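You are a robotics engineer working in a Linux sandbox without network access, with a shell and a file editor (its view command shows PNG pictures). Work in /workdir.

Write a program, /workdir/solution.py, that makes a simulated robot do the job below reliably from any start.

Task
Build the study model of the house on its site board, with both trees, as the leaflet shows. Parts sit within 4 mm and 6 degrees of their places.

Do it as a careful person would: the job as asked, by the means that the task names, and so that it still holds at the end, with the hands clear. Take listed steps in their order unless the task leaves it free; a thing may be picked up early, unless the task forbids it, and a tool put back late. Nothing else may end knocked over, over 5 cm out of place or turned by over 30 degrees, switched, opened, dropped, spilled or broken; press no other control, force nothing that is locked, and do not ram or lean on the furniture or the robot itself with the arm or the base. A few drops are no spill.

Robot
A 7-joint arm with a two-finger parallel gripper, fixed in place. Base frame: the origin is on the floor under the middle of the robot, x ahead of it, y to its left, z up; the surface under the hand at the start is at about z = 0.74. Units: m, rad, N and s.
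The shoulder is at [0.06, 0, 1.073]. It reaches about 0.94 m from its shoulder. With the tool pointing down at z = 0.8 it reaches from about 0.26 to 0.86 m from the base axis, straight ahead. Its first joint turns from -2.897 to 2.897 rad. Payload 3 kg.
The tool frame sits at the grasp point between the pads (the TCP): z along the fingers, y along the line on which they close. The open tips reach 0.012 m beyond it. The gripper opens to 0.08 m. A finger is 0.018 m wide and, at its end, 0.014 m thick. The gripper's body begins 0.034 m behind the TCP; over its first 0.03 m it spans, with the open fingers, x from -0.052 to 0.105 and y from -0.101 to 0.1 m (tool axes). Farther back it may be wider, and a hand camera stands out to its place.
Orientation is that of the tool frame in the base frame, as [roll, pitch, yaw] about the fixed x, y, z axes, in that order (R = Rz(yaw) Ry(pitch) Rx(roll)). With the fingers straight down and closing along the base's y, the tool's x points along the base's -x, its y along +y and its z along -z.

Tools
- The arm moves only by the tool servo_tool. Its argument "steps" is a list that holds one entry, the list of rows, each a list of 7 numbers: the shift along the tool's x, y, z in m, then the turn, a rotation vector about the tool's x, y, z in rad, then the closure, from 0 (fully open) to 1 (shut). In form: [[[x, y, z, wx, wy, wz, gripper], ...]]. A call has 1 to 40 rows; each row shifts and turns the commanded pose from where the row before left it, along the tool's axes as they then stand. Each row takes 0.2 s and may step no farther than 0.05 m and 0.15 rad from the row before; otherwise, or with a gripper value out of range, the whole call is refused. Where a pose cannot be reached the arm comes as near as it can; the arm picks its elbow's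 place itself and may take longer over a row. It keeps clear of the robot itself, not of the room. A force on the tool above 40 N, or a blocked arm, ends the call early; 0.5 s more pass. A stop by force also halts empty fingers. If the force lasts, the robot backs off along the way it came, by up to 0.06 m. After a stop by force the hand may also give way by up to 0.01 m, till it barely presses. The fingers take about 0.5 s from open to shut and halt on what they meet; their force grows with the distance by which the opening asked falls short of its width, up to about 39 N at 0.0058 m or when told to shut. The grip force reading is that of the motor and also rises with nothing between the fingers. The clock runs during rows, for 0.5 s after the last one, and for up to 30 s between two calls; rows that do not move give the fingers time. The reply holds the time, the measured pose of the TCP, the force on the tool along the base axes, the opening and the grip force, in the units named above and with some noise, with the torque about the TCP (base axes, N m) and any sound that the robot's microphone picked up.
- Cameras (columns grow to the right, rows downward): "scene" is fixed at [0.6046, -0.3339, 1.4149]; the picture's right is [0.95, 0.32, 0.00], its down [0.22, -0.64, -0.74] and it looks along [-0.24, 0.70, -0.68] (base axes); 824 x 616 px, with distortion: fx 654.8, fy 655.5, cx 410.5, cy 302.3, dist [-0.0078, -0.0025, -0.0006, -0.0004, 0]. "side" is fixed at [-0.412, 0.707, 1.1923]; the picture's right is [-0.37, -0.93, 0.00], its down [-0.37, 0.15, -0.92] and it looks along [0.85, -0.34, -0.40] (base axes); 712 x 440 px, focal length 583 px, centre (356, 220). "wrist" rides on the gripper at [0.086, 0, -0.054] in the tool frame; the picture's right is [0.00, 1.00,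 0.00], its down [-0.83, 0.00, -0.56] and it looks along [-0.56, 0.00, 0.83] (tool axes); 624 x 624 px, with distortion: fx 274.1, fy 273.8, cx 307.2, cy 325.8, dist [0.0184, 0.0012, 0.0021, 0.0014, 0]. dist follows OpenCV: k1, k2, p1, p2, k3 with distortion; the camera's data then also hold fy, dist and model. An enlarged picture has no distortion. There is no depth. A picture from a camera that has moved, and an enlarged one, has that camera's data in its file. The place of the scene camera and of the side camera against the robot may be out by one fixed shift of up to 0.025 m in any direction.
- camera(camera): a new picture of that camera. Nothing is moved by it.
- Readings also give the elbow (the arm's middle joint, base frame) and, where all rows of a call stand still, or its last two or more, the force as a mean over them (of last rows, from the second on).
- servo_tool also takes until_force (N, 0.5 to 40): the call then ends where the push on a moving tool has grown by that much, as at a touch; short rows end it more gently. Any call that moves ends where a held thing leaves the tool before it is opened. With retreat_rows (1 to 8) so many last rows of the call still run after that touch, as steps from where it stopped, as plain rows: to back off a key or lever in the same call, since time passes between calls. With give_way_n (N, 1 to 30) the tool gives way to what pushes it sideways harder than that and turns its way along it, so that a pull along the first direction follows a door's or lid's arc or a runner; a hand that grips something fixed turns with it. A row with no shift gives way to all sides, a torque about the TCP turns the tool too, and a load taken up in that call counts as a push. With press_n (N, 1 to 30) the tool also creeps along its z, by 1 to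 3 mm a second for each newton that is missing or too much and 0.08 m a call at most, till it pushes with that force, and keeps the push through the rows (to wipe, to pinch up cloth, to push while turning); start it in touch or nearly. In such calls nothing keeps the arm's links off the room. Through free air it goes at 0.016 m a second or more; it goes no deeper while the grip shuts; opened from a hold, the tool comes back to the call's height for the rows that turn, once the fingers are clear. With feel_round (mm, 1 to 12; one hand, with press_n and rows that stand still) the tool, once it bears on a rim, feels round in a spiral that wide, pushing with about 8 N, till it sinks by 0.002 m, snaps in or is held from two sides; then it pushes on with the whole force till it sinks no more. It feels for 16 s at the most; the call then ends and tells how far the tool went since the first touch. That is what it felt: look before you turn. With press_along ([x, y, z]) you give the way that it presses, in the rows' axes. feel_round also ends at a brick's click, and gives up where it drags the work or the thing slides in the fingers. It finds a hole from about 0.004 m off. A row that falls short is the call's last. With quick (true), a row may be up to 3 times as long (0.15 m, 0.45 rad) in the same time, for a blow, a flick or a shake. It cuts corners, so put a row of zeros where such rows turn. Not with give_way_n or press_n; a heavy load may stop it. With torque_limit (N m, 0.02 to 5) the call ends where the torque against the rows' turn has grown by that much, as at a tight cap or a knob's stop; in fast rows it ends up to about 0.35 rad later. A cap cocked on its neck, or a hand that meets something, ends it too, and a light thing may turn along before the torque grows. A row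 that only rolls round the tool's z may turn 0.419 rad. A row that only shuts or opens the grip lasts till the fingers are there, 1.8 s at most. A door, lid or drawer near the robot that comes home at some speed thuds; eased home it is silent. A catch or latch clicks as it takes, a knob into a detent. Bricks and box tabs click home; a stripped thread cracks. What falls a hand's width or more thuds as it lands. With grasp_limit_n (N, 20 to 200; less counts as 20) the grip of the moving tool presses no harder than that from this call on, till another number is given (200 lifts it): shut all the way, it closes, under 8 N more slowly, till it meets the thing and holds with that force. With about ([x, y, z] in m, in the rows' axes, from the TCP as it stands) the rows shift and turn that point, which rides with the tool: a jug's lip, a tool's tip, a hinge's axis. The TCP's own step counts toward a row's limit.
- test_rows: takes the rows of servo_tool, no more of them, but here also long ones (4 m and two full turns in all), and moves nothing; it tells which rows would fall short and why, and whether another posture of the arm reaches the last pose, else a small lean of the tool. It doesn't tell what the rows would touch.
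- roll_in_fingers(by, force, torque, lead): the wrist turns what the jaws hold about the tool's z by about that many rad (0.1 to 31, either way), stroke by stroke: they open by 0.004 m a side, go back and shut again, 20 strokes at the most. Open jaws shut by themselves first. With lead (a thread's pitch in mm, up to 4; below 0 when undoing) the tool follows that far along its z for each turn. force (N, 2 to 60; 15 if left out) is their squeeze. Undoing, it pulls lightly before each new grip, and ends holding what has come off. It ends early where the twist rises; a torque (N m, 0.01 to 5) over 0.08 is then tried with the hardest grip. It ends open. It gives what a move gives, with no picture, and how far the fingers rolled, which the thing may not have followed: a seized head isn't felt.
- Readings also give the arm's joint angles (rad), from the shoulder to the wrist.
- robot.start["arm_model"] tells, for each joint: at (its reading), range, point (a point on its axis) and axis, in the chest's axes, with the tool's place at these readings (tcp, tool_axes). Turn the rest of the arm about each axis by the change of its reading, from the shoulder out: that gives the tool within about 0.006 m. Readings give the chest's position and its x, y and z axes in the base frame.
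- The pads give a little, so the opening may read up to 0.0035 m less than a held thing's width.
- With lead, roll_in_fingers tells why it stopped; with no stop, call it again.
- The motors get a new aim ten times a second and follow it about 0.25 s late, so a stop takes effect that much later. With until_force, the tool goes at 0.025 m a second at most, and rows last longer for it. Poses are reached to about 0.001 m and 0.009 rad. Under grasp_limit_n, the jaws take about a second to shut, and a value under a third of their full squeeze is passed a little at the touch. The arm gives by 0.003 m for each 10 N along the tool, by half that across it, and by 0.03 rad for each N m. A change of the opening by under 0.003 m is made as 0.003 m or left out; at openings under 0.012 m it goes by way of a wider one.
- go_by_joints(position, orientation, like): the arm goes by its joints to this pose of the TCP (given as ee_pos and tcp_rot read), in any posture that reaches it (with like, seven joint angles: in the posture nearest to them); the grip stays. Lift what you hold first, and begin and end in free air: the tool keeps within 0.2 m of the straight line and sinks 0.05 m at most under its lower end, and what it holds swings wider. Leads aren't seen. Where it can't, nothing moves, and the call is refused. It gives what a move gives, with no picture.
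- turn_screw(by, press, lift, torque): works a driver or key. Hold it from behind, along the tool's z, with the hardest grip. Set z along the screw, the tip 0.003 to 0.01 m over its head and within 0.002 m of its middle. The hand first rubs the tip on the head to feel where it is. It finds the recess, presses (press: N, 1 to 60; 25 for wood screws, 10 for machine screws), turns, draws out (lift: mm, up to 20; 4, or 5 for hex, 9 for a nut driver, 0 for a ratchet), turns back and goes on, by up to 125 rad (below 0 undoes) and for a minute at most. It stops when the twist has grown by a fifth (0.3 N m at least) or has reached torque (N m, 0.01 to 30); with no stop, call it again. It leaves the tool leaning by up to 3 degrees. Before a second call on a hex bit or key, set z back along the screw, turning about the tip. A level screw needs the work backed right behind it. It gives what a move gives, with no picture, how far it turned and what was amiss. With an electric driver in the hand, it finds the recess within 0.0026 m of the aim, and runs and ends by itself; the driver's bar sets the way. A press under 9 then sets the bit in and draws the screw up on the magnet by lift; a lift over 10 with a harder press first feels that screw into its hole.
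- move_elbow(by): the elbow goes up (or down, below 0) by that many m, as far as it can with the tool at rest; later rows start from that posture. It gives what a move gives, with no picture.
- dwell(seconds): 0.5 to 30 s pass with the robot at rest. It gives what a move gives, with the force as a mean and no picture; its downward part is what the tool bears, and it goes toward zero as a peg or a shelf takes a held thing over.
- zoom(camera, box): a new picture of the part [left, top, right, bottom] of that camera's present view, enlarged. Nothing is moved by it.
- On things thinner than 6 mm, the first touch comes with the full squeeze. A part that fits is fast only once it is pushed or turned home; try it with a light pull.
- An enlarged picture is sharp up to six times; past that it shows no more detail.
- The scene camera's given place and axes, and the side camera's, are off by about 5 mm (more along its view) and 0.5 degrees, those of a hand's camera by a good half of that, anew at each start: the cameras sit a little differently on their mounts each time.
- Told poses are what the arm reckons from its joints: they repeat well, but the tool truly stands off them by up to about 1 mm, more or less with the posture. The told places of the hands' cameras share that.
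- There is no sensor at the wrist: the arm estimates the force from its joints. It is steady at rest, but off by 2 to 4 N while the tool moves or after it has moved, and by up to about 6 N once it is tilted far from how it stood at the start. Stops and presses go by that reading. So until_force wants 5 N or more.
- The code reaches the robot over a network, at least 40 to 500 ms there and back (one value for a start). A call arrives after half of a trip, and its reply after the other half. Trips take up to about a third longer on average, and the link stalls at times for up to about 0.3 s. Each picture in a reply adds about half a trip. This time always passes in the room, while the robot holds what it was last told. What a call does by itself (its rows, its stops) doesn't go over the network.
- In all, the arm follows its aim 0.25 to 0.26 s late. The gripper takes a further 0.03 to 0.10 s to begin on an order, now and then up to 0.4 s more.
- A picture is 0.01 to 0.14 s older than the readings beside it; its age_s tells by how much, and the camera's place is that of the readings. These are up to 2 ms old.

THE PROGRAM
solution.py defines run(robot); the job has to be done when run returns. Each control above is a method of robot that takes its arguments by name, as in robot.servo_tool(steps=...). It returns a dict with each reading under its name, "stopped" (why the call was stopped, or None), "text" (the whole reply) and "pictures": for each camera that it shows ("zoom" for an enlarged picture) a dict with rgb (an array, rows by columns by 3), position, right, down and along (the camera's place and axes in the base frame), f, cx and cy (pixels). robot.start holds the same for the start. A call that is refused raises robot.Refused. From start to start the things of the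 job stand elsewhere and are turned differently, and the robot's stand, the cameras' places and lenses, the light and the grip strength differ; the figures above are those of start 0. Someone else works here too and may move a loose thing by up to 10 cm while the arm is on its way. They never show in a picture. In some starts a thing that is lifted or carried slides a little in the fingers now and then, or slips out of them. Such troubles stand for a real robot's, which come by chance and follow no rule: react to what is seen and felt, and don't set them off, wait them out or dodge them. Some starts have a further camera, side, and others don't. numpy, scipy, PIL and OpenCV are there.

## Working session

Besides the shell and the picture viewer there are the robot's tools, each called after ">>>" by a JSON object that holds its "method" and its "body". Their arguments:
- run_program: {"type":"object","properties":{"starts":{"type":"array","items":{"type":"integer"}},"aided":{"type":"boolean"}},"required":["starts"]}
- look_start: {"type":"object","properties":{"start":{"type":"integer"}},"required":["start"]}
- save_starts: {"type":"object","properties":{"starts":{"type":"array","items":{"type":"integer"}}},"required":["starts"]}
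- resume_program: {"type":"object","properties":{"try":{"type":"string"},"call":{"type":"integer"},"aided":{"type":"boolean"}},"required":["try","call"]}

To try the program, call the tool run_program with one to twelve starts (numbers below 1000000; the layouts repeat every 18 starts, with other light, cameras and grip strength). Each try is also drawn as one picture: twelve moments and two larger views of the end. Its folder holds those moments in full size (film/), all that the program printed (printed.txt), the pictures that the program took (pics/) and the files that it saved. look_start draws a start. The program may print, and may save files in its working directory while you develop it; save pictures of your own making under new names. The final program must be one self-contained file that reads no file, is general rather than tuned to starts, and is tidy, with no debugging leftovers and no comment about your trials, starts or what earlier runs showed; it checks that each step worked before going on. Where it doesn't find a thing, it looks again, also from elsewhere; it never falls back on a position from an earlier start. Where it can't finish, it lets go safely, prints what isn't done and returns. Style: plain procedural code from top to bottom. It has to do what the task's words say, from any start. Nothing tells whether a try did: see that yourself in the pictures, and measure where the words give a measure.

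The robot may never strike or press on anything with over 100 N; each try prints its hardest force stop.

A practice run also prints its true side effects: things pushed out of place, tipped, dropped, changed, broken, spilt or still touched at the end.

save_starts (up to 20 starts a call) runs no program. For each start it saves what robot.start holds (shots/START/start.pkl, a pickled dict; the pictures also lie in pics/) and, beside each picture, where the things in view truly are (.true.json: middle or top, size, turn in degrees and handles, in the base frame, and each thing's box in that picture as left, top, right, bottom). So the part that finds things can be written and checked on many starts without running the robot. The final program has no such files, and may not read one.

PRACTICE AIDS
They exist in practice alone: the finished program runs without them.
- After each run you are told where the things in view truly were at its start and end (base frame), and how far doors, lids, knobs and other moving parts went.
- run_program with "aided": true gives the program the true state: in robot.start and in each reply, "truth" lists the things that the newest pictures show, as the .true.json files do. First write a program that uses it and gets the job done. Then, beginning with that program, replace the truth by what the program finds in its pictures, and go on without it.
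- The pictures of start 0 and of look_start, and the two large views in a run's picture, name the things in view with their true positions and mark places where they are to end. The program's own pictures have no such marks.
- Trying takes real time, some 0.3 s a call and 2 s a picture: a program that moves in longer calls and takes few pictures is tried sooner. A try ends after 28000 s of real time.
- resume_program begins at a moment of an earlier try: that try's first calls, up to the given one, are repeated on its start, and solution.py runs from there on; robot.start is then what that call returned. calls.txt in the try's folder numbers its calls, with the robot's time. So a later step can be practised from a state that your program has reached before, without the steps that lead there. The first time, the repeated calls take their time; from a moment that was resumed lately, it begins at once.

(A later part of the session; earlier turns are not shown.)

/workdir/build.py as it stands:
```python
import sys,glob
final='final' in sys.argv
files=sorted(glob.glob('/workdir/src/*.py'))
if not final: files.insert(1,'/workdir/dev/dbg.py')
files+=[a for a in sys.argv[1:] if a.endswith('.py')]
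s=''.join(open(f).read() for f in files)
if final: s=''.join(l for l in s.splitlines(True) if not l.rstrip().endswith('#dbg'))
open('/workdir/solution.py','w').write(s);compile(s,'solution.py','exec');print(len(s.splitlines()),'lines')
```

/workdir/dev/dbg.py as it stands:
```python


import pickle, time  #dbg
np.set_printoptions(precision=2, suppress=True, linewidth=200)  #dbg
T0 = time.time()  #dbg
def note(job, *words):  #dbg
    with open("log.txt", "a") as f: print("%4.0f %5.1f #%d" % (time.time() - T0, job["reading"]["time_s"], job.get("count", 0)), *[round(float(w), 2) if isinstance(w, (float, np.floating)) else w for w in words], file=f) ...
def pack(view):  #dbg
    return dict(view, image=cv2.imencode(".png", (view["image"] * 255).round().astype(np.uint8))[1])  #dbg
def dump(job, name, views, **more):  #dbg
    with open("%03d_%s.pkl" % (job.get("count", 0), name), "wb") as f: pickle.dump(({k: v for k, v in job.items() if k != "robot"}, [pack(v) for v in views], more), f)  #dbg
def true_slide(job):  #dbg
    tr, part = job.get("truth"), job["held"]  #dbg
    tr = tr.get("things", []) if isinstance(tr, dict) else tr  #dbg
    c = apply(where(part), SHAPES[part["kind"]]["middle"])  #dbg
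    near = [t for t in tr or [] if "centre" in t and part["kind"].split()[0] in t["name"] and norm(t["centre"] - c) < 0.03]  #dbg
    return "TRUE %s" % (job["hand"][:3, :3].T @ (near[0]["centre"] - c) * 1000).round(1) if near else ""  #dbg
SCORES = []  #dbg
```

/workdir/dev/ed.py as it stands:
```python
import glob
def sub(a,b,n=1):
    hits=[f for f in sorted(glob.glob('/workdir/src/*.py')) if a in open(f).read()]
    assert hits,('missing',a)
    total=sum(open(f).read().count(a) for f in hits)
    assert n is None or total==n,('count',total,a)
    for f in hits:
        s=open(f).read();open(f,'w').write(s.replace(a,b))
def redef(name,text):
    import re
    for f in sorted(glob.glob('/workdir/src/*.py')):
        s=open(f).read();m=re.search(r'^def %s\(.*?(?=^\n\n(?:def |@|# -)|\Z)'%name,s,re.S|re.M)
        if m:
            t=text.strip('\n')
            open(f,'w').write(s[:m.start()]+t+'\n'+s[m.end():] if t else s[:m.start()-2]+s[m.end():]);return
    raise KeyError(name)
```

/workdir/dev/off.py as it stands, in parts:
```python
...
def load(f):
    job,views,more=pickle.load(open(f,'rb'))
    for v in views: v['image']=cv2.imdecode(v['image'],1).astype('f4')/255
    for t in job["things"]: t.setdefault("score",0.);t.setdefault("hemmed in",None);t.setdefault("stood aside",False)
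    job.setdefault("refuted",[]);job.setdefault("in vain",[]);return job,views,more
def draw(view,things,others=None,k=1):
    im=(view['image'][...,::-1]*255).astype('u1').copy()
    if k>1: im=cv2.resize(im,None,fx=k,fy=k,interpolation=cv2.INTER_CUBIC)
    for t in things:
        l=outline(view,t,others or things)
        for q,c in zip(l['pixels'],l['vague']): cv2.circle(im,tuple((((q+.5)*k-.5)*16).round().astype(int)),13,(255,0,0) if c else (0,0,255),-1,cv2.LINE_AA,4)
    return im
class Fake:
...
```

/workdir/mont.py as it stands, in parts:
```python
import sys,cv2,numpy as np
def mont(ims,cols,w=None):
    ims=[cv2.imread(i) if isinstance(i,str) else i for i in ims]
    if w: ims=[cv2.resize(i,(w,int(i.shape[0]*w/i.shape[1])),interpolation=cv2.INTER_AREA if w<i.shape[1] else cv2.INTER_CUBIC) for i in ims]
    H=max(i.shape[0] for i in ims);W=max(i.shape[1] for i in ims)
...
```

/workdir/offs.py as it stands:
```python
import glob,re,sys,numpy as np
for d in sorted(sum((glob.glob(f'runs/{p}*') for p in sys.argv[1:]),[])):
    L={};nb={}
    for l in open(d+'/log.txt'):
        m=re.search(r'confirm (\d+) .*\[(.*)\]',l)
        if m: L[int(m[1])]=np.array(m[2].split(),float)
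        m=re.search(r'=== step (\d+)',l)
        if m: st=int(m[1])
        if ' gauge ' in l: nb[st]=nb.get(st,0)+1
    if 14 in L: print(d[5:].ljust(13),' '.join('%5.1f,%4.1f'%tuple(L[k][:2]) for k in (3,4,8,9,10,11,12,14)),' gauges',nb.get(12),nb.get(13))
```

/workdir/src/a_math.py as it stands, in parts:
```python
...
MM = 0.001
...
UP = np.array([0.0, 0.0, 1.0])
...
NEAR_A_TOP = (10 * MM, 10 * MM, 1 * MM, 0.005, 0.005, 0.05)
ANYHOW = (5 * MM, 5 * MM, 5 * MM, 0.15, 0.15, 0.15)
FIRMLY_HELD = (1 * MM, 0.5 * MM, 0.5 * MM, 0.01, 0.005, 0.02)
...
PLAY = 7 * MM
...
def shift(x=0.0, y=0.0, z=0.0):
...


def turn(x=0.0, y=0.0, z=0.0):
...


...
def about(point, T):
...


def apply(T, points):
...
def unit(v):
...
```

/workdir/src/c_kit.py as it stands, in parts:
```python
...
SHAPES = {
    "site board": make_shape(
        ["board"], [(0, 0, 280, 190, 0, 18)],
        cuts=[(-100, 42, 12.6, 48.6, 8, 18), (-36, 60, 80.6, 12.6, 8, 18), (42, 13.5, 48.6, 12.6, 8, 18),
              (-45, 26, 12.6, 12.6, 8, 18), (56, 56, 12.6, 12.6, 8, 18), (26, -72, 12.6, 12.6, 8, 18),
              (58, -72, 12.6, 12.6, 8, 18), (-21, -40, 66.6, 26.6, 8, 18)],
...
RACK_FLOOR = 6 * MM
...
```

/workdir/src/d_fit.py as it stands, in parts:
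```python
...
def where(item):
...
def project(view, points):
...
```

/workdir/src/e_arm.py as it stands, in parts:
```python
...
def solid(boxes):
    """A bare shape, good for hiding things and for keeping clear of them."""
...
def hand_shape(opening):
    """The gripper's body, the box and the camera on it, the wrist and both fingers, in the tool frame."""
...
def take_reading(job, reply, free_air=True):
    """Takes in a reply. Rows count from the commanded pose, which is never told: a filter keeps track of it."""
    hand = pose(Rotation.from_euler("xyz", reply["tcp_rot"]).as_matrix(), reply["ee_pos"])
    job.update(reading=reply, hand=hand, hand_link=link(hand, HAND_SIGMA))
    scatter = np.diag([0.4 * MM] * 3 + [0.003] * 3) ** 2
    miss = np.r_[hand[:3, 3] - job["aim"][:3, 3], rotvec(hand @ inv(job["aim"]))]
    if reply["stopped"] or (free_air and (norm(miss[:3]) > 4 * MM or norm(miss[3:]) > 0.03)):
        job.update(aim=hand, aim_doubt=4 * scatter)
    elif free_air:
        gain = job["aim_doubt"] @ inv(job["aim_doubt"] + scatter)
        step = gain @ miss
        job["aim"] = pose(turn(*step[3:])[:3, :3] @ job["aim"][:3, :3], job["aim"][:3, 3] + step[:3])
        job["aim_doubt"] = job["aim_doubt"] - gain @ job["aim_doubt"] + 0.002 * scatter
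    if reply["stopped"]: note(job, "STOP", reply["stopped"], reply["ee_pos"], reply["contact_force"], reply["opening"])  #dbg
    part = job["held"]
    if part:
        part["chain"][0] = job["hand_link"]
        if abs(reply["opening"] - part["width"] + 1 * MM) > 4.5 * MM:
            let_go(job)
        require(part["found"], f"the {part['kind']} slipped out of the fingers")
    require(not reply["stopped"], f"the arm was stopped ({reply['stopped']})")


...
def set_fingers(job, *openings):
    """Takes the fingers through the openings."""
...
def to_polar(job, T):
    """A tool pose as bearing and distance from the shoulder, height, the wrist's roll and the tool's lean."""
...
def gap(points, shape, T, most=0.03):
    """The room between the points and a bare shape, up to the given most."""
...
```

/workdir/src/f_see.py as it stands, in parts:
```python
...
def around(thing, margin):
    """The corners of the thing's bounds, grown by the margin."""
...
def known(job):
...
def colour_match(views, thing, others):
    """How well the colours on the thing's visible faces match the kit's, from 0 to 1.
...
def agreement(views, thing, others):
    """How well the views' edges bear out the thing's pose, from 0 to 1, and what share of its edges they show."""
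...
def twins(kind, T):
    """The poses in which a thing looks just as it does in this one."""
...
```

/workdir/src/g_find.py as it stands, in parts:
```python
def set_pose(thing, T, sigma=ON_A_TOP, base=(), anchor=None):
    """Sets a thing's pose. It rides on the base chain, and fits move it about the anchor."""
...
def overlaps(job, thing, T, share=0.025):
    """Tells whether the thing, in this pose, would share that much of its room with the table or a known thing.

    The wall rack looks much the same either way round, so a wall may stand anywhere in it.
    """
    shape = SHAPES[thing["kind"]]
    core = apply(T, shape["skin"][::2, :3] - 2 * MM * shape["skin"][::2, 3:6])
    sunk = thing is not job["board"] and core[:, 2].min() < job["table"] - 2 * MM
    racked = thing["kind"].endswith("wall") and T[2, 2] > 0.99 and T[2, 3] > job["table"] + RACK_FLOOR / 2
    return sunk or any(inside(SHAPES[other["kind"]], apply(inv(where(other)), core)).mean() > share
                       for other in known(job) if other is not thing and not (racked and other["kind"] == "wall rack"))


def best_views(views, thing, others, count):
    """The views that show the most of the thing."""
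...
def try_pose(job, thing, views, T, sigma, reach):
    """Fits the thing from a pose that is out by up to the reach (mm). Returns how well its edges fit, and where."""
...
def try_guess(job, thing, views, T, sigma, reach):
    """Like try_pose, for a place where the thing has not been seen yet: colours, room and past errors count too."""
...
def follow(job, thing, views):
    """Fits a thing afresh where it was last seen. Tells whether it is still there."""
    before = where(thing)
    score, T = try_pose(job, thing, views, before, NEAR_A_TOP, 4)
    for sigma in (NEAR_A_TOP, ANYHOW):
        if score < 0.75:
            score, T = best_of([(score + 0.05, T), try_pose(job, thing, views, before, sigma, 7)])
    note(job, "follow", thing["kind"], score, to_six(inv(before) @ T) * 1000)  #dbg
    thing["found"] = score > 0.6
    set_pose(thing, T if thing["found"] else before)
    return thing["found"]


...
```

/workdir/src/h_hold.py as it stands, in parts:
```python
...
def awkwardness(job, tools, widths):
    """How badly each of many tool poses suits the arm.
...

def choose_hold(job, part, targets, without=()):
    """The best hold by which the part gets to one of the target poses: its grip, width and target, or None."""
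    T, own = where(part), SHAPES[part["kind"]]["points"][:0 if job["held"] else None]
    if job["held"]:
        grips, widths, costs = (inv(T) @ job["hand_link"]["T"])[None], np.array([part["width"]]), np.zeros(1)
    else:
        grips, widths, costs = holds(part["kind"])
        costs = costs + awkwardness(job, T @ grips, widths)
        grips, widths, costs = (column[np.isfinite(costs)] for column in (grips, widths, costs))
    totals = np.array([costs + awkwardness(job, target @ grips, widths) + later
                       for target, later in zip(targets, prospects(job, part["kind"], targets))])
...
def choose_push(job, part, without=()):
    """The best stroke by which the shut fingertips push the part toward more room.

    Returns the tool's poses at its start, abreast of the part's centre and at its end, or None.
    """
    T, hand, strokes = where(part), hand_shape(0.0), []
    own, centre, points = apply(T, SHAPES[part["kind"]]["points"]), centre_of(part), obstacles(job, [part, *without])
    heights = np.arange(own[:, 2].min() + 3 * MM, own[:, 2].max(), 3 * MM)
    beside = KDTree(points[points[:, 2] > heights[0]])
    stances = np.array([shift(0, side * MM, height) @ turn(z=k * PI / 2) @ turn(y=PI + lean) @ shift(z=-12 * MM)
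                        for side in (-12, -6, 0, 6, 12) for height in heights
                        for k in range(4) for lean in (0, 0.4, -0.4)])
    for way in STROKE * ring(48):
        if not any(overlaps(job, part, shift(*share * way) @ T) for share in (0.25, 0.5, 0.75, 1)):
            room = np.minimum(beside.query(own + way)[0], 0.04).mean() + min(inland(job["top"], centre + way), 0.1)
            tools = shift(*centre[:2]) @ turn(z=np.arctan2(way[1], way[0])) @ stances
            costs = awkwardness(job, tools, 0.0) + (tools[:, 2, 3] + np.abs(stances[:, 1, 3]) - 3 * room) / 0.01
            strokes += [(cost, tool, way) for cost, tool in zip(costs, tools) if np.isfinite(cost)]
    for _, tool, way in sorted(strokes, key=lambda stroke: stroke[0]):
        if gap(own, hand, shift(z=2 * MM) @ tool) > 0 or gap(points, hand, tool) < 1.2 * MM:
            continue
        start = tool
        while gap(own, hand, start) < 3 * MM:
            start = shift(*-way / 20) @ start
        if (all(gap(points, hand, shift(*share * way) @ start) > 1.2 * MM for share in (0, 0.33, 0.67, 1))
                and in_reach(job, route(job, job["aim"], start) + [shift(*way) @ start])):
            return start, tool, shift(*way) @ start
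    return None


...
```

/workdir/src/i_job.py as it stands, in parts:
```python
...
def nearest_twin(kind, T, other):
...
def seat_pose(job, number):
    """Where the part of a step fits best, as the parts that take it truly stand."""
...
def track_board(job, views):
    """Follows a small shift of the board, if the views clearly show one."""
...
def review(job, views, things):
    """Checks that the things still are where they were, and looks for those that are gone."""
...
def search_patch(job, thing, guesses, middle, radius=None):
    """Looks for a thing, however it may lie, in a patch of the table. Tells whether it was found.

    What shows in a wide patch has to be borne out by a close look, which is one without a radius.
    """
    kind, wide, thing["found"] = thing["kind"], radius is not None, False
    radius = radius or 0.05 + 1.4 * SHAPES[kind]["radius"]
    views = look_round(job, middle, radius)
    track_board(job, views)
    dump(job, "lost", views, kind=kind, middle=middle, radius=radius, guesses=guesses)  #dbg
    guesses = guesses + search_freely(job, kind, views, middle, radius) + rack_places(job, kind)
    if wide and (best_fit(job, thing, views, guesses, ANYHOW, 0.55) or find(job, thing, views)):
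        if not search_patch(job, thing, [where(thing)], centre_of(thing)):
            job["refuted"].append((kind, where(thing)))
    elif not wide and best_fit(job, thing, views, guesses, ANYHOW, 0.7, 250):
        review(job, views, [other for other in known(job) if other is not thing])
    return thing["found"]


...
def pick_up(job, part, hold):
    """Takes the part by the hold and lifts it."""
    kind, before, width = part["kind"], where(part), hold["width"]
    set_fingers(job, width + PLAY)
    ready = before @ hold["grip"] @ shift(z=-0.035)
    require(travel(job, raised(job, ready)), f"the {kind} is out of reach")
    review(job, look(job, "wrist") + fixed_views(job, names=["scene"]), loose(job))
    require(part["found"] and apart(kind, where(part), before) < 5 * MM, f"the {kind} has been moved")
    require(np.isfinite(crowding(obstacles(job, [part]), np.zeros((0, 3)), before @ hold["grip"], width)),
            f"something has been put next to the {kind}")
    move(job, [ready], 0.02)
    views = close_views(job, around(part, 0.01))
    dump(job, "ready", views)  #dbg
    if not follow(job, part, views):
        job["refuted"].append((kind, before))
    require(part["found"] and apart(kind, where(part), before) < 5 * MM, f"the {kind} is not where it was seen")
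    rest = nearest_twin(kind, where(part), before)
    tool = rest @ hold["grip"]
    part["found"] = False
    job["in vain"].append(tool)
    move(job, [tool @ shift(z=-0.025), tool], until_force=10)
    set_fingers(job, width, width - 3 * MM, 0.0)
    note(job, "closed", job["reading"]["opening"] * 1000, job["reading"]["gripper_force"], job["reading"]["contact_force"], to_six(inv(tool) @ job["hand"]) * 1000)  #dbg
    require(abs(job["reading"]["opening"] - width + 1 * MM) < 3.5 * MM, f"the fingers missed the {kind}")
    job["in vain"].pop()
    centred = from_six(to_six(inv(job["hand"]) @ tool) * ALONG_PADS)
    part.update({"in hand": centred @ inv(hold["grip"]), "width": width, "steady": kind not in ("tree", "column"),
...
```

View /tmp/o.png

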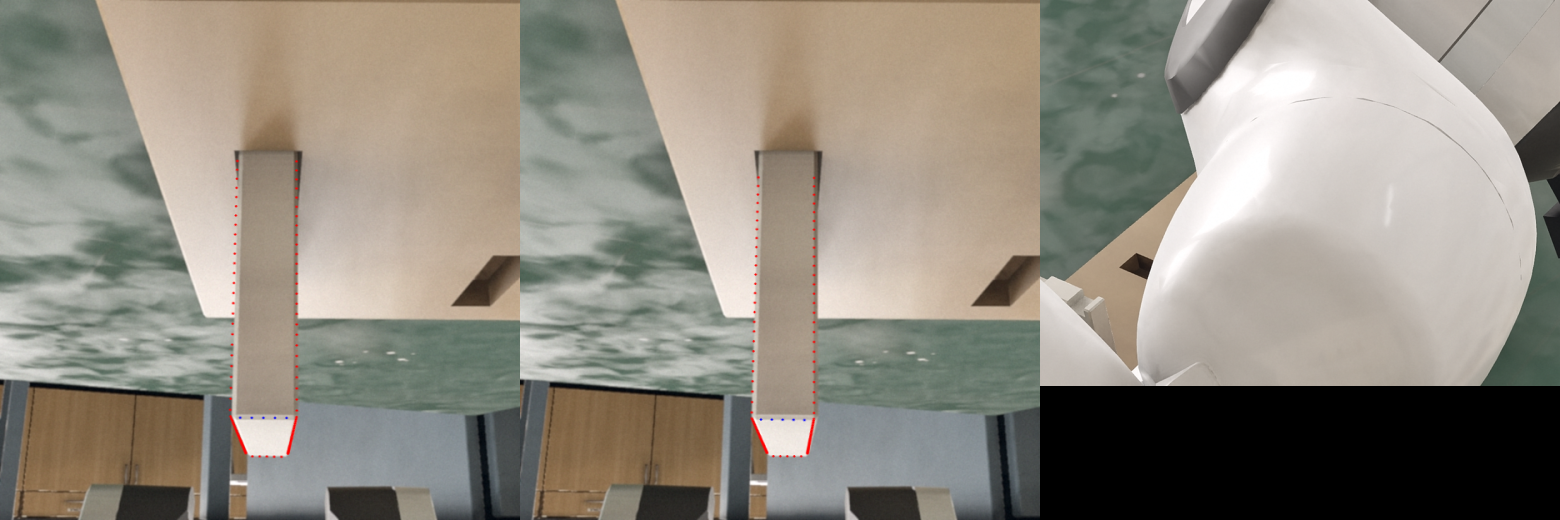

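```bash
cd /workdir && cat > /tmp/e5.py <<'E'
exec(open('/workdir/dev/ed.py').read())
sub('''ANYHOW = (5 * MM''','''AS_BEFORE = (2 * MM, 2 * MM, 1 * MM, 0.005, 0.005, 0.05)
ANYHOW = (5 * MM''')
sub('try_pose(job, thing, views, before, NEAR_A_TOP, 4)','try_pose(job, thing, views, before, AS_BEFORE, 4)')
sub('''push the part toward more room.''','''push the part toward more room, or into reach.''')
sub('''for lean in (0, 0.4, -0.4)])''','''for lean in (0, 0.4, -0.4, 0.8, -0.8)])''')
sub('''            tools = shift(*centre[:2]) @ turn(z=np.arctan2''','''            room -= 2 * max(to_polar(job, shift(*centre + way))[1] - 0.75, 0)
            tools = shift(*centre[:2]) @ turn(z=np.arctan2''')
E
python3 /tmp/e5.py; cat > t59.py <<'E'
exec(open('dev/off.py').read())
for far in (0.009,0.03,0.06):
    job,V,m=load('runs/049_start310/047_ready.pkl');job['robot']=Fake(4)
    for t in job['things']:
        if t['kind'] in('window wall','wall rack','notched wall'): set_pose(t,shift(y=far)@where(t))
    p=[t for t in job['things'] if t['kind']=='window wall'][0]
    t0=time.time();s=choose_push(job,p)
    print(where(p)[:3,3]*1000,s and ([apply(inv(where(p))@x,12*MM*UP)*1000 for x in s],(s[2]-s[0])[:3,3]*1000,to_polar(job,s[0]),s[0][:3,2],awkwardness(job,np.array(s),0.)),time.time()-t0)
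E
python3 t59.py
```

```text
[ 75.57 848.16 746.02] ([array([ 35.95, -89.82,  21.  ]), array([-0., -0., 21.]), array([ 19.23, -48.04,  21.  ])], array([ -0., -45.,   0.]), array([ 1.55,  0.94,  0.78, -3.16, -0.  ,  0.4 ]), array([ 0.  ,  0.39, -0.92]), array([ inf, 1.57,  inf])) 0.9068851470947266
[ 75.57 869.16 746.02] ([array([ 35.95, -89.82,  21.  ]), array([-0., -0., 21.]), array([ 19.23, -48.04,  21.  ])], array([ -0., -45.,   0.]), array([ 1.55,  0.96,  0.78, -3.16, -0.  ,  0.4 ]), array([ 0.  ,  0.39, -0.92]), array([ inf, 2.16,  inf])) 0.6772191524505615
[ 75.57 899.16 746.02] ([array([  41.8 , -104.44,   51.  ]), array([ 0.,  0., 51.]), array([ 25.08, -62.67,  51.  ])], array([ -0., -45.,   0.]), array([ 1.56,  1.  ,  0.81, -3.16, -0.  ,  0.8 ]), array([ 0.  ,  0.72, -0.7 ]), array([ inf, 3.23,  inf])) 1.1110644340515137
```

```bash
cd /workdir && cat > /tmp/e6.py <<'E'
exec(open('/workdir/dev/ed.py').read())
sub('''            start = shift(*-way / 20) @ start
        if (all(''','''            start = shift(*-way / 20) @ start
        if (gap(own, fingers, start) < 6 * MM and np.isfinite(awkwardness(job, start[None], 0.0))
                and all(''')
sub('''    T, hand, strokes = where(part), hand_shape(0.0), []
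''','''    T, hand, fingers, strokes = where(part), hand_shape(0.0), solid(hand_shape(0.0)["boxes"][-8:]), []
''')
E
python3 /tmp/e6.py; python3 t59.py
```

```text
[ 75.57 848.16 746.02] ([array([  6.68, -26.16,  57.  ]), array([ 0.,  0., 57.]), array([-4.45, 17.44, 57.  ])], array([ -5.87, -44.62,   0.  ]), array([ 1.55,  0.87,  0.81, -3.03, -0.  ,  0.4 ]), array([ 0.05,  0.39, -0.92]), array([2.17, 1.45, 1.23])) 7.957189559936523
[ 75.57 869.16 746.02] ([array([ 10.57, -41.42,  54.  ]), array([ 0.,  0., 54.]), array([-0.56,  2.18, 54.  ])], array([ -5.87, -44.62,   0.  ]), array([ 1.55,  0.9 ,  0.81, -3.03, -0.  ,  0.8 ]), array([ 0.09,  0.71, -0.7 ]), array([3.59, 2.7 , 2.68])) 6.343308687210083
[ 75.57 899.16 746.02] ([array([36.56, 16.45, 42.  ]), array([-1.42, 11.92, 42.  ]), array([-8.13, 11.11, 42.  ])], array([ 43.47, -11.65,   0.  ]), array([ 1.6 ,  0.89,  0.8 , -2.85, -0.  ,  0.8 ]), array([ 0.19,  0.69, -0.7 ]), array([3.32, 3.04, 3.01])) 6.816823720932007
```

```bash
cd /workdir && ls dev; cat callof; grep -n "NUDGE" runs/049_start310/log.txt | cut -c1-120; awk '$0~/zoom/' runs/049_start310/calls.txt | sed -n '47,49p' | cut -c1-150; tail -2 runs/049_start310/calls.txt | cut -c1-150; cat dev/run_res*.py 2>/dev/null | head -30
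```

```text
basic.py
cyc.py
dbg.py
ed.py
geo.py
geo1.pkl
lab0.pkl
lab1.pkl
lab10.pkl
lab13.pkl
lab15.pkl
lab17.pkl
lab2.pkl
lab3.pkl
lab4.pkl
lab5.pkl
lab7.pkl
lab8.pkl
layouts.py
noside.py
off.py
rect.py
run_cyc.py
run_drop.py
run_survey.py
x_common.py
x_nudge.py
#!/bin/bash
grep -E "$2" runs/$1/log.txt | while read a t rest; do echo "$1 $(echo $rest | cut -c1-40) -> $(grep " $t s" runs/$1/calls.txt | tr '\n' ';')"; done
94: 564 178.1 #47 NUDGE [ 60.98 818.44 777.26] [ 72.63 861.91 777.26] [ 1.57  0.82  0.78 -2.88 -0.    0.4 ]
195 169.9 s zoom
210 234.6 s zoom
213 238.7 s zoom
447 1099.3 s servo_tool
448 1100.5 s go_by_joints
```

```bash
cd /workdir && sed -n '196,210p' runs/049_start310/calls.txt | tr '\n' ';'; cat > dev/x_far.py <<'E'
_open = open_steps
def work_on(job, number, _w=work_on):
    if number > 2: raise SystemExit
    _w(job, number)
_run = run
def run(robot):
    for name in ("scene", "wrist", "side"):
        if name not in robot.start.setdefault("pictures", {}):
            try: robot.start["pictures"].update(robot.camera(camera=name)["pictures"])
            except robot.Refused: pass
    robot.start.setdefault("arm_model", {"point": [0, [0.06, 0, 0]], "range": [0] * 6 + [ROLLS]})
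    try: _run(robot)
    except SystemExit: print("reached step 3")
E
python3 - <<'E'
import pickle
st=pickle.load(open('/workdir/shots/4/start.pkl','rb'));r=st['arm_model']['range'][6];print(r,st['arm_model']['point'][1])
open('/workdir/dev/x_far.py','a').write('ROLLS = %r\n'%list(r))
E
python3 build.py dev/x_far.py
```

```text
196 171.3 s servo_tool;197 171.4 s test_rows;198 176.0 s servo_tool;199 178.1 s go_by_joints;200 208.2 s test_rows;201 209.2 s servo_tool;202 209.3 s test_rows;203 216.1 s servo_tool;204 222.5 s servo_tool;205 223.3 s servo_tool;206 224.3 s servo_tool;207 225.7 s servo_tool;208 225.9 s test_rows;209 234.5 s servo_tool;210 234.6 s zoom;[-3.64774, 2.07694] [0.06, 0.0, 0.0]
2068 lines
```

>>> {"method": "resume_program", "body": {"try": "049_start310", "call": 209}}

```text
start 310: the program ran to its end; ended at 4111 s after 1549 calls; force stops 0; side effects: none; picture: runs/050_start310/film.png
truly, at the start (base frame, m): site board middle [0.259, 0.496, 0.749], turned -44.0 degrees; window wall middle [0.074, 0.839, 0.778], turned -22.0 degrees; red wall middle [0.01, 0.79, 0.778], turned -22.0 degrees; blue wall middle [0.062, 0.694, 0.778], turned -22.0 degrees; model column middle [0.403, 0.361, 0.782], turned -45.0 degrees; model column middle [0.438, 0.325, 0.782], turned -45.0 degrees; model column middle [0.442, 0.4, 0.782], turned -45.0 degrees; model column middle [0.477, 0.364, 0.782], turned -45.0 degrees; model staircase middle [0.655, 0.485, 0.778], turned -86.0 degrees; long floor slab middle [0.506, 0.202, 0.746], turned -46.0 degrees; terrace slab middle [-0.129, 0.666, 0.746], turned -89.0 degrees; notched wall middle [0.088, 0.759, 0.772], turned -22.0 degrees; notched wall middle [-0.016, 0.725, 0.772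], turned -22.0 degrees; roof beam middle [-0.007, 0.553, 0.748], turned 136.0 degrees; roof beam middle [0.252, 0.3, 0.748], turned 133.0 degrees; roof slab middle [0.381, 0.163, 0.757], turned 128.0 degrees
truly, at the end (base frame, m): site board middle [0.259, 0.496, 0.749], turned -44.0 degrees; window wall middle [0.085, 0.865, 0.778], turned -18.0 degrees; red wall middle [0.216, 0.596, 0.78], turned -133.0 degrees; blue wall middle [0.299, 0.477, 0.78], turned -43.0 degrees; model column middle [0.403, 0.361, 0.782], turned -45.0 degrees; model column middle [0.438, 0.325, 0.782], turned -45.0 degrees; model column middle [0.442, 0.4, 0.782], turned -45.0 degrees; model column middle [0.477, 0.364, 0.782], turned -45.0 degrees; model staircase middle [0.655, 0.485, 0.778], turned -86.0 degrees; long floor slab middle [0.506, 0.202, 0.746], turned -46.0 degrees; terrace slab middle [-0.129, 0.666, 0.746], turned -89.0 degrees; notched wall middle [0.101, 0.779, 0.772], turned -18.0 degrees; notched wall middle [0.0, 0.738, 0.772], turned -17.0 degrees; roof beam middle [-0.007, 0.553, 0.748], turned 136.0 degrees; roof beam middle [0.252, 0.3, 0.748], turned 133.0 degrees; roof slab middle [0.381, 0.163, 0.757], turned 128.0 degrees
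actions [1, 1, 12, 0, 0, 0, 0, 0, 0, 0, 0, 0, 0, 0, 0, 0, 0] time 4617 pics 626
Gave up: the hand finds no hold on the window wall. Not done: window wall, column, column, column, column, staircase, long slab, terrace slab, notched wall, notched wall, beam, beam, roof, tree, tree.
```

```bash
cd /workdir && awk '/step 2 /{f=1} f' runs/050_start310/log.txt | grep -v "NO HOLD\|follow\|short" | cut -c1-180 | head -30; grep -c short runs/050_start310/log.txt; grep short runs/050_start310/log.txt | cut -c1-200 | head -3
```

```text
 281 274.2 #19 === step 2 window wall 1
 353 274.2 #19 NUDGE [ 90.16 903.78 814.39] [ 84.29 859.17 814.39] [ 1.54  0.9   0.81 -3.04 -0.    0.8 ]
 363 360.9 #19 === step 2 window wall 2
 387 385.7 #25 fit window wall [0.5, 0.5, 0.49] [0.18 0.   0.  ] [ 84.78 874.55 746.93] up [0. 0. 1.]
 413 412.9 #31 fit window wall [0.45, 0.44, 0.43] [0.65 0.63 0.61] [ 79.26 845.83 809.44] up [-0.01  0.44 -0.9 ]
 476 441.2 #37 fit window wall [0.5, 0.49, 0.49] [0.63 0.62 0.62] [ 79.19 845.68 809.25] up [-0.01  0.46 -0.89]
 513 492.6 #43 fit window wall [0.54, 0.49, 0.48] [0.31 0.26 0.26] [ 83.41 877.15 747.6 ] up [-0.05  0.06  1.  ]
 514 492.6 #43 fit window wall [] [0.33 0.31 0.26] [ 81.94 878.34 746.03] up [-0.  0.  1.]
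 517 492.6 #43 fit window wall [0.31, 0.29, 0.28] [0.57 0.45 0.  ] [ 50.18 848.25 746.03] up [0. 0. 1.]
 543 525.1 #49 fit window wall [0.48, 0.45, 0.45] [0.02 0.   0.  ] [275.08 566.82 747.73] up [-0.    0.03  1.  ]
 546 525.1 #49 fit window wall [0.36, 0.32, 0.28] [0.44 0.43 0.41] [605.28 535.61 740.03] up [ 0. -0.  1.]
 572 553.0 #55 fit window wall [0.45, 0.45, 0.43] [0.53 0.49 0.42] [ 82.05 856.06 813.52] up [-0.01 -0.34 -0.94]
 573 553.0 #55 fit window wall [] [0.37 0.27 0.14] [ 85.86 868.68 746.03] up [-0.  0.  1.]
 576 553.0 #55 fit window wall [0.28, 0.27, 0.26] [0.49 0.46 0.43] [ 81.61 855.86 746.03] up [-0.  0.  1.]
 639 585.4 #61 fit window wall [0.5, 0.49, 0.49] [0.61 0.58 0.58] [ 71.08 834.22 807.38] up [-0.04  0.61 -0.79]
 677 636.8 #67 fit window wall [0.47, 0.46, 0.46] [0.67 0.64 0.58] [ 77.8  846.61 809.14] up [ 0.04  0.43 -0.9 ]
 739 664.6 #73 fit window wall [0.5, 0.5, 0.5] [0.61 0.6  0.59] [ 77.93 845.3  810.81] up [ 0.09 -0.46 -0.88]
 776 716.0 #79 fit window wall [0.52, 0.47, 0.46] [0.36 0.32 0.27] [ 83.52 877.07 749.49] up [-0.03  0.11  0.99]
 777 716.0 #79 fit window wall [] [0.32 0.3  0.25] [ 82.37 876.98 746.03] up [-0.  0.  1.]
 780 716.0 #79 fit window wall [0.31, 0.28, 0.28] [0.49 0.48 0.47] [ 80.4  852.21 746.03] up [-0. -0.  1.]
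 806 748.4 #85 fit window wall [0.47, 0.45, 0.44] [0.02 0.   0.  ] [275.66 565.22 747.84] up [0.01 0.03 1.  ]
 809 748.4 #85 fit window wall [0.36, 0.31, 0.29] [0.42 0.41 0.  ] [607.31 532.68 740.03] up [-0.  0.  1.]
 836 776.4 #91 fit window wall [0.47, 0.44, 0.43] [0.52 0.51 0.5 ] [ 82.18 855.8  813.52] up [-0.   -0.34 -0.94]
 837 776.4 #91 fit window wall [] [0.32 0.31 0.14] [ 84.21 878.5  746.03] up [-0.  0.  1.]
 840 776.4 #91 fit window wall [0.28, 0.27, 0.27] [0.51 0.5  0.43] [ 80.06 852.33 746.03] up [-0.  0.  1.]
 840 776.4 #91 SETBACK a window wall was not found
 840 776.4 #91 === step 2 window wall 3
 904 809.0 #97 fit window wall [0.5, 0.49, 0.48] [0.61 0.6  0.59] [ 74.41 847.24 809.28] up [-0.01  0.46 -0.89]
 937 860.3 #103 fit window wall [0.48, 0.47, 0.47] [0.59 0.59 0.58] [ 77.64 846.74 809.33] up [ 0.07  0.44 -0.9 ]
 995 887.5 #109 fit window wall [0.52, 0.48, 0.47] [0.65 0.61 0.59] [ 78.2  845.4  810.21] up [-0.07  0.46 -0.88]
7
 289 274.2 #19 short: 9 row 6, 7 (row 6: the arm is stretched; short by 0.013 m and 0.035 rad; another posture of the arm reaches the last pose)
 290 274.2 #19 short: 9 row 6, 7 (row 6: the arm is stretched; short by 0.005 m and 0.017 rad; another posture of the arm reaches the last pose)
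 290 274.2 #19 short: 9 row 6, 7 (row 6: the arm is stretched; short by 0.012 m and 0.035 rad; another posture of the arm reaches the last pose)
```

```bash
cd /workdir && cat > t60.py <<'E'
exec(open('dev/off.py').read())
job,V,m=load('runs/050_start310/025_lost.pkl');p=[t for t in job['things'] if t['kind']=='window wall'][0]
T=shift(.085,.865,.746)@turn(z=np.radians(-18))
print([(round(x[0],2),(x[1][:3,3]*1000).round()) for x in (try_pose(job,p,V,T,ANYHOW,4),try_guess(job,p,V,T,ANYHOW,4))],overlaps(job,p,where(p)))
B=best_views(V,p,known(job),3);print([v['name'] for v in B],[round(colour_match([v],p,known(job)),2) for v in V],[np.round(agreement([v],p,known(job)),2) for v in V])
K=known(job)+[p]
for i,v in enumerate(V):
    im=draw(v,K,k=2);q=project(v,around(p,.02))[0]*2;c=(q.min(0)+q.max(0))/2;r=np.ptp(q,axis=0).max()/2
    cv2.imwrite(f'/tmp/v{i}.png',cv2.getRectSubPix(im,(int(2*r),int(2*r)),tuple(c)))
os.system('python3 mont.py /tmp/o.png 6 260 '+' '.join(f'/tmp/v{i}.png' for i in range(len(V))))
E
python3 t60.py
```

```text
[(0.35, array([ 86., 866., 745.])), (np.float64(0.27), array([ 86., 866., 745.]))] False
['scene', 'wrist', 'wrist'] [np.float64(0.88), np.float64(0.85), np.float64(0.69), 1.0, np.float64(0.83), np.float64(0.82)] [array([0.35, 0.47]), array([0.36, 0.33]), array([0.31, 0.38]), array([0., 0.]), array([0.32, 0.46]), array([0.41, 0.35])]
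```

View /tmp/o.png

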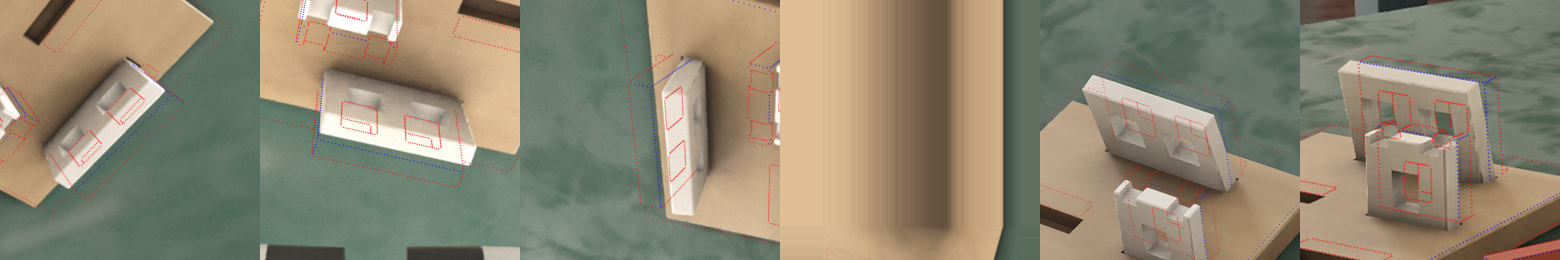

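```bash
cd /workdir && cat > /tmp/e7.py <<'E'
exec(open('/workdir/dev/ed.py').read())
sub('''    views = look_round(job, middle, radius)
    track_board(job, views)
''','''    views = look_round(job, middle, radius)
    review(job, views, [other for other in known(job) if other["kind"].endswith("rack")])
''')
sub('T[2, 2] > 0.99 and T[2, 3] > job["table"] + RACK_FLOOR / 2','T[2, 2] > 0.85 and T[2, 3] > job["table"] + RACK_FLOOR / 2')
sub('so a wall may stand anywhere in it','so a wall may stand or lean anywhere in it')
E
python3 /tmp/e7.py; cat > t61.py <<'E'
exec(open('dev/off.py').read())
job,V,m=load('runs/050_start310/025_lost.pkl');p=[t for t in job['things'] if t['kind']=='window wall'][0];job['robot']=Fake(4)
def look_round(*a): return V
print(search_patch(job,p,m['guesses'],m['middle']))
choose_hold(job,p,twins('window wall',seat_pose(job,2)))
for far in (0,2,4,6):
    job,V,m=load('runs/049_start310/047_ready.pkl');job['robot']=Fake(4)
    p=[t for t in job['things'] if t['kind']=='window wall'][0];set_pose(p,shift(y=far*MM)@where(p))
    print(far);choose_hold(job,p,twins('window wall',seat_pose(job,2)))
E
python3 t61.py | cut -c1-170
```

```text
    follow wall rack 0.57 [ 2.36 -1.03  0.06 -0.88 -1.89 -2.48]
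    REVIEW wall rack 0.41 0.47
    follow wall rack 0.57 [ 2.36 -1.03  0.06 -0.88 -1.89 -2.48]
    fit wall rack [] [0.47 0.47 0.45] [ 44.5  739.71 740.03] up [ 0. -0.  1.]
    fit wall rack [0.51, 0.49, 0.48] [0.83 0.69 0.68] [ 61.67 793.3  740.03] up [ 0. -0.  1.]
    fit window wall [0.53, 0.52, 0.52] [0.9  0.72 0.72] [ 84.98 860.12 747.73] up [-0.   -0.24  0.97]
    follow notched wall 0.48 [-0.06 -0.55  0.63  0.67 -0.51 11.41]
    REVIEW notched wall 0.38 0.52
    follow notched wall 0.48 [-0.06 -0.55  0.63  0.67 -0.51 11.41]
    fit notched wall [] [0.91 0.04 0.  ] [101.78 780.23 746.03] up [ 0. -0.  1.]
    follow notched wall 0.51 [ 0.65 -2.24  0.21  1.42  1.43  0.32]
    REVIEW notched wall 0.29 0.52
    follow notched wall 0.51 [ 0.65 -2.24  0.21  1.42  1.43  0.32]
    fit notched wall [] [0.89 0.04 0.  ] [  0.53 738.97 746.03] up [ 0. -0.  1.]
True
    hold window wall 1 1 1.83 at [-6.58  0.   62.  ] w 12.0 pick [ 0.84 -1.29  0.24  0.  ] put [ 0.6  -1.18  0.   -0.  ]
0
    hold window wall 1 1 7.02 at [-41.05   0.    62.94] w 12.0 pick [ 0.83 -1.26 -0.   -0.65] put [ 0.59 -1.24 -0.   -0.65]
2
    NO HOLD window wall (2, 0) 0 0
4
    NO HOLD window wall (2, 0) 0 0
6
    NO HOLD window wall (2, 0) 0 0
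```

```bash
cd /workdir && cat > /tmp/e8.py <<'E'
exec(open('/workdir/dev/ed.py').read())
sub('''def choose_hold(job, part, targets, without=()):''','''def tipping(job, part):
    """How the closing fingers are to tip a part: toward the robot, if it is the wide wall and stands far out."""
    T = where(part)
    far = part["kind"] == "window wall" and not job["held"] and T[2, 2] > 0.999 and to_polar(job, T)[1] > 0.8
    return about(5 * MM * UP, turn(x=0.11 * far * unit(T[:2, 3] - job["shoulder"][:2]) @ T[:2, 1]))


def choose_hold(job, part, targets, without=()):''')
sub('''    T, own = where(part), SHAPES[part["kind"]]["points"][:0 if''','''    T, own = where(part) @ tipping(job, part), SHAPES[part["kind"]]["points"][:0 if''')
sub('''    kind, before, width = part["kind"], where(part), hold["width"]
    set_fingers(job, width + PLAY)
    ready = before @ hold["grip"] @ shift(z=-0.035)
''','''    kind, before, width, grip = part["kind"], where(part), hold["width"], tipping(job, part) @ hold["grip"]
    set_fingers(job, width + PLAY + 2 * norm((grip - hold["grip"])[:3, 3]))
    ready = before @ grip @ shift(z=-0.035)
''')
sub('np.zeros((0, 3)), before @ hold["grip"], width)','np.zeros((0, 3)), before @ grip, width)')
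sub('''    rest = nearest_twin(kind, where(part), before)
    tool = rest @ hold["grip"]
''','''    tool = nearest_twin(kind, where(part), before) @ grip
''')
E
python3 /tmp/e8.py; sed -i 's/for far in (0,2,4,6)/for far in (0,10,20,30)/' t61.py; python3 t61.py | tail -8 | cut -c1-170; grep "158.5 s" runs/049_start310/calls.txt; python3 build.py dev/x_far.py
```

```text
0
    hold window wall 1 1 2.43 at [-15.26   0.    63.2 ] w 12.0 pick [ 0.83 -1.23  0.1  -0.13] put [ 0.6  -1.2  -0.   -0.13]
10
    hold window wall 1 1 3.58 at [-33.04   0.    63.68] w 12.0 pick [ 0.83 -1.26  0.1  -0.26] put [ 0.59 -1.22 -0.   -0.26]
20
    hold window wall 1 1 5.84 at [-35.37   0.    66.46] w 12.0 pick [ 0.84 -1.27  0.11 -0.52] put [ 0.59 -1.23 -0.   -0.52]
30
    NO HOLD window wall (2, 0) 0 0
180 158.5 s servo_tool
2074 lines
```

>>> {"method": "resume_program", "body": {"try": "049_start310", "call": 180}}

```text
start 310: the program ran to its end; ended at 275 s after 139 calls; force stops 0; side effects: none; picture: runs/051_start310/film.png
truly, at the start (base frame, m): site board middle [0.259, 0.496, 0.749], turned -44.0 degrees; window wall middle [0.074, 0.839, 0.778], turned -22.0 degrees; red wall middle [0.01, 0.79, 0.778], turned -22.0 degrees; blue wall middle [0.062, 0.694, 0.778], turned -22.0 degrees; model column middle [0.403, 0.361, 0.782], turned -45.0 degrees; model column middle [0.438, 0.325, 0.782], turned -45.0 degrees; model column middle [0.442, 0.4, 0.782], turned -45.0 degrees; model column middle [0.477, 0.364, 0.782], turned -45.0 degrees; model staircase middle [0.655, 0.485, 0.778], turned -86.0 degrees; long floor slab middle [0.506, 0.202, 0.746], turned -46.0 degrees; terrace slab middle [-0.129, 0.666, 0.746], turned -89.0 degrees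; notched wall middle [0.088, 0.759, 0.772], turned -22.0 degrees; notched wall middle [-0.016, 0.725, 0.772], turned -22.0 degrees; roof beam middle [-0.007, 0.553, 0.748], turned 136.0 degrees; roof beam middle [0.252, 0.3, 0.748], turned 133.0 degrees; roof slab middle [0.381, 0.163, 0.757], turned 128.0 degrees
truly, at the end (base frame, m): site board middle [0.259, 0.496, 0.749], turned -44.0 degrees; window wall middle [0.274, 0.565, 0.78], turned -44.0 degrees; red wall middle [0.216, 0.596, 0.78], turned -133.0 degrees; blue wall middle [0.299, 0.477, 0.78], turned -43.0 degrees; model column middle [0.403, 0.361, 0.782], turned -45.0 degrees; model column middle [0.438, 0.325, 0.782], turned -45.0 degrees; model column middle [0.442, 0.4, 0.782], turned -45.0 degrees; model column middle [0.477, 0.364, 0.782], turned -45.0 degrees; model staircase middle [0.655, 0.485, 0.778], turned -86.0 degrees; long floor slab middle [0.506, 0.202, 0.746], turned -46.0 degrees; terrace slab middle [-0.129, 0.666, 0.746], turned -89.0 degrees; notched wall middle [0.087, 0.758, 0.772], turned -22.0 degrees; notched wall middle [-0.017, 0.724, 0.772], turned -22.0 degrees; roof beam middle [-0.007, 0.553, 0.748], turned 136.0 degrees; roof beam middle [0.252, 0.3, 0.748], turned 133.0 degrees; roof slab middle [0.381, 0.163, 0.757], turned 128.0 degrees
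reached step 3
```

```bash
cd /workdir && awk '/step 2 /{f=1} f' runs/051_start310/log.txt | cut -c1-170 | head -24
```

```text
 216 199.0 #19 === step 2 window wall 1
 217 199.0 #19 hold window wall 1 1 7.72 at [-38.87   0.    67.13] w 12.0 pick [ 0.82 -1.29  0.11 -0.65] put [ 0.83 -1.26 -0.   -0.65]
 217 199.0 #19 hold window wall 1 1 7.72 at [-38.87   0.    67.13] w 12.0 pick [ 0.82 -1.29  0.11 -0.65] put [ 0.83 -1.26 -0.   -0.65]
 231 199.0 #19 short: 9 row 6, 7, 8 (row 6: the arm is stretched; short by 0.013 m and 0.017 rad; another posture of the arm reaches the last pose)
 231 199.0 #19 short: 9 row 6, 7 (row 6: the arm is stretched; short by 0.008 m and 0.017 rad; another posture of the arm reaches the last pose)
 231 199.0 #19 short: 9 row 6, 7 (row 6: the arm is stretched; short by 0.015 m and 0.052 rad; another posture of the arm reaches the last pose)
 231 199.0 #19 short: 9 row 6, 7, 8 (row 6: the arm is stretched; short by 0.016 m and 0.035 rad; another posture of the arm reaches the last pose)
 232 199.0 #19 short: 9 row 6, 7 (row 6: the arm is stretched; short by 0.007 m and 0.017 rad; another posture of the arm reaches the last pose)
 232 199.0 #19 hold window wall 6 6 3.9 at [-1.27  0.   65.7 ] w 12.0 pick [ 0.83 -1.23  0.11 -0.39] put [ 0.6  -1.17  0.   -0.39]
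 240 248.2 #23 follow window wall 0.9 [ 0.99  0.52  0.06  2.08  2.13 -2.31]
 243 252.2 #23 closed 11.5 18.9 [-0.2, -0.4, 1.7] [ 0.37  0.73  0.19 -2.3   1.5   0.26]
 247 254.8 #23 hold window wall 1 1 1.5 at [-1.54 -0.   65.39] w 12.0 pick [ 0.83 -1.23  0.1  -0.39] put [ 0.6  -1.17  0.   -0.39]
 254 258.7 #25 grip [0.99 0.98 0.98] [-0.67  0.12 -0.37  1.97  0.72  3.73] best [-0.69 -0.48  2.82] 
 259 260.9 #28 grip [0.95 0.95 0.95 0.95] [-0.58  0.16 -0.35  1.85 -0.04  3.02] best [-0.55 -0.46  0.15] 
 259 260.9 #28 gauge [-0.09  0.18 15.31 -7.17  2.38 -0.33] board [-0.22  0.32 -0.04] [0.96 0.9  0.94 0.95 0.99 1.  ]
 261 263.4 #28 settle 1 [ 0.02  0.07 -0.06]
 271 270.8 #28 lower 15.16 left 0.06 4.0:-0.2,0.0,3.6 F-0 6.2:-0.2,-0.3,6.1 F-1 8.4:0.0,0.2,8.1 F-2 10.6:-0.2,0.0,10.7 F-2 12.8:0.0,0.2,11.8 F-1 15.0:0.1,0.3,14.4 F-1 17.
 272 270.8 #30 confirm 2 0.98 rival 0.98 0.52 [-0.05  0.05  1.55]
 277 274.5 #32 confirm 2 0.95 rival 0.95 0.76 [-0.15 -0.04  0.45]
 277 274.5 #32 === step 3 column 1
```

```bash
cd /workdir && python3 t51.py 049 | cut -c1-200; for d in runs/049_*; do echo "$(basename $d) $(grep -c BLOCKED $d/log.txt)B $(grep -c TAKEN $d/log.txt)T $(grep -c 'SLID' $d/log.txt)S: $(grep -E 'SETBACK|ASIDE|NUDGE|REVIEW' $d/log.txt | sed -E 's/^ *[0-9]+ +[0-9.]+ (#[0-9]+) /\1 /; s/SETBACK the //; s/ out of the fingers//' | cut -c1-50 | head -8 | tr '\n' ';')"; done; python3 offs.py 049 | tail -14 | cut -c1-150
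```

```text
049_start300 | -4:ok | -4:4.2 4:2.5 5:2.3 5:4.9 5:2.7 5:4.1 6:4.7 5:2.9 5:4.7 5:4.9 | -4:2.1 6:ok
049_start301 | -2:ok | -2:ok
049_start302 | -2:4.3 0:4.8 -1:4.2 0:5.1 0:3.2 0:3.7 0:5.2 0:ok -2:4.0 0:ok | 0:ok
049_start303 | 2:ok | -1:4.3 0:ok
049_start304 | 0:ok | 2:5.3 -2:ok
049_start305 | -3:ok | -1:ok
049_start306 | 0:ok 0:ok | 3:ok
049_start307 | -1:4.5 -1:4.2 -2:4.7 -1:4.3 -2:2.3 0:5.0 -1:ok | 3:ok
049_start308 | -2:4.3 -1:2.9 -2:4.8 -1:4.5 -1:4.6 -1:4.8 -1:4.6 0:4.5 -1:3.9 0:ok | 0:2.5 -3:2.5 -2:3.8 -3:4.6 -3:3.8 -1:ok
049_start309 | -2:4.8 -3:8.5 -3:10.3 -3:10.6 -3:ok | 3:ok
049_start310 
049_start311 | 0:ok | 3:ok 3:ok
049_start300 14B 2T 1S: #19 ASIDE tree;#264 beam does not go in;#290 roof is not where it was seen;
049_start301 0B 0T 0S: 
049_start302 8B 0T 0S: 
049_start303 1B 0T 2S: #77 column slipped;#111 ASIDE column;#122 column slipped;#156 long slab slipped;#165 long slab slipped;#244 roof is not where it was seen;
049_start304 3B 1T 1S: #54 REVIEW leaflet 0.44 0.32;#108 column slipped;#114 ASIDE column;#122 ASIDE column;
049_start305 4B 0T 0S: #123 window wall does not go in;
049_start306 2B 1T 0S: 
049_start307 6B 0T 0S: #209 REVIEW roof 0.1 0.4;
049_start308 15B 0T 2S: #116 ASIDE staircase;
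049_start309 6B 0T 0S: #95 column slipped;#118 staircase slipped;
049_start310 0B 0T 0S: #43 ASIDE window wall;#47 window wall is not where it was seen;#47 NUDGE [ 60.98 818.44 777.26] [ 72.63 861.91 77;#53 REVIEW wall rack 0.33 0.49;#53 REVIEW notched wall 0.19 0.51;#53 hand finds no hold on the window wall;#59 REVIEW notched wall 0.42 0.49;#59 hand finds no hold on the window wall;
049_start311 6B 1T 0S: 
049_start300    0.2, 0.1   0.1, 0.3   0.6, 0.2   0.5, 0.4   0.2,-0.9   0.5,-0.9   0.9, 0.8   0.7, 0.5  gauges 1 14
049_start301   -0.1, 0.1   0.2, 0.2   0.0,-0.0   1.0, 0.1  -0.4,-0.1   0.1,-0.1   0.1,-0.5  -0.1,-0.7  gauges 1 1
049_start302   -0.0, 0.1  -0.2, 0.1   0.1, 0.1   0.1, 0.8   0.3,-0.1   0.5, 0.4  -0.1, 0.6  -0.2, 0.8  gauges 10 1
049_start303   -0.3, 0.1  -0.1, 0.0  -0.1, 0.5   0.1, 0.5   0.4, 0.7   0.4, 0.8  -0.9, 0.6  -0.7,-0.1  gauges 1 2
049_start304    0.3, 0.2   0.2,-0.0   0.1, 0.2   0.3, 0.3   0.2, 0.1   0.5,-0.1  -0.2, 0.3   0.5, 1.0  gauges 1 2
049_start305    0.3, 0.2   0.2, 0.2   0.1, 0.3   0.0, 0.2   0.3,-0.2   0.5,-0.4   0.2, 0.7   0.1, 1.1  gauges 1 1
049_start306   -0.1, 0.2   0.0,-0.1   0.1,-0.3   0.2,-0.1  -0.5, 0.1  -0.7,-0.1  -0.1,-1.0   0.5,-1.6  gauges 3 1
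049_start307    0.1, 0.2  -0.4,-0.3  -0.2, 0.1  -0.1, 0.3   0.9, 0.2   0.1,-0.3  -0.2, 0.8   0.1, 0.6  gauges 7 1
049_start308   -0.5, 0.1   0.1, 0.0  -0.7, 0.5  -0.2, 0.1   0.3, 0.6   0.2, 0.3  -0.1, 0.3  -0.1,-0.0  gauges 10 6
049_start309   -0.1, 0.2  -0.2, 0.4  -0.6, 0.6  -0.5, 0.2   0.9, 0.9   0.9, 0.8  -1.3, 0.7  -1.6, 1.2  gauges 5 1
049_start311    0.1,-0.2   0.1,-0.1  -0.1, 0.2   0.1, 0.6   0.4, 0.2   0.6,-0.0   0.1, 0.5   0.1, 0.5  gauges 1 3
```

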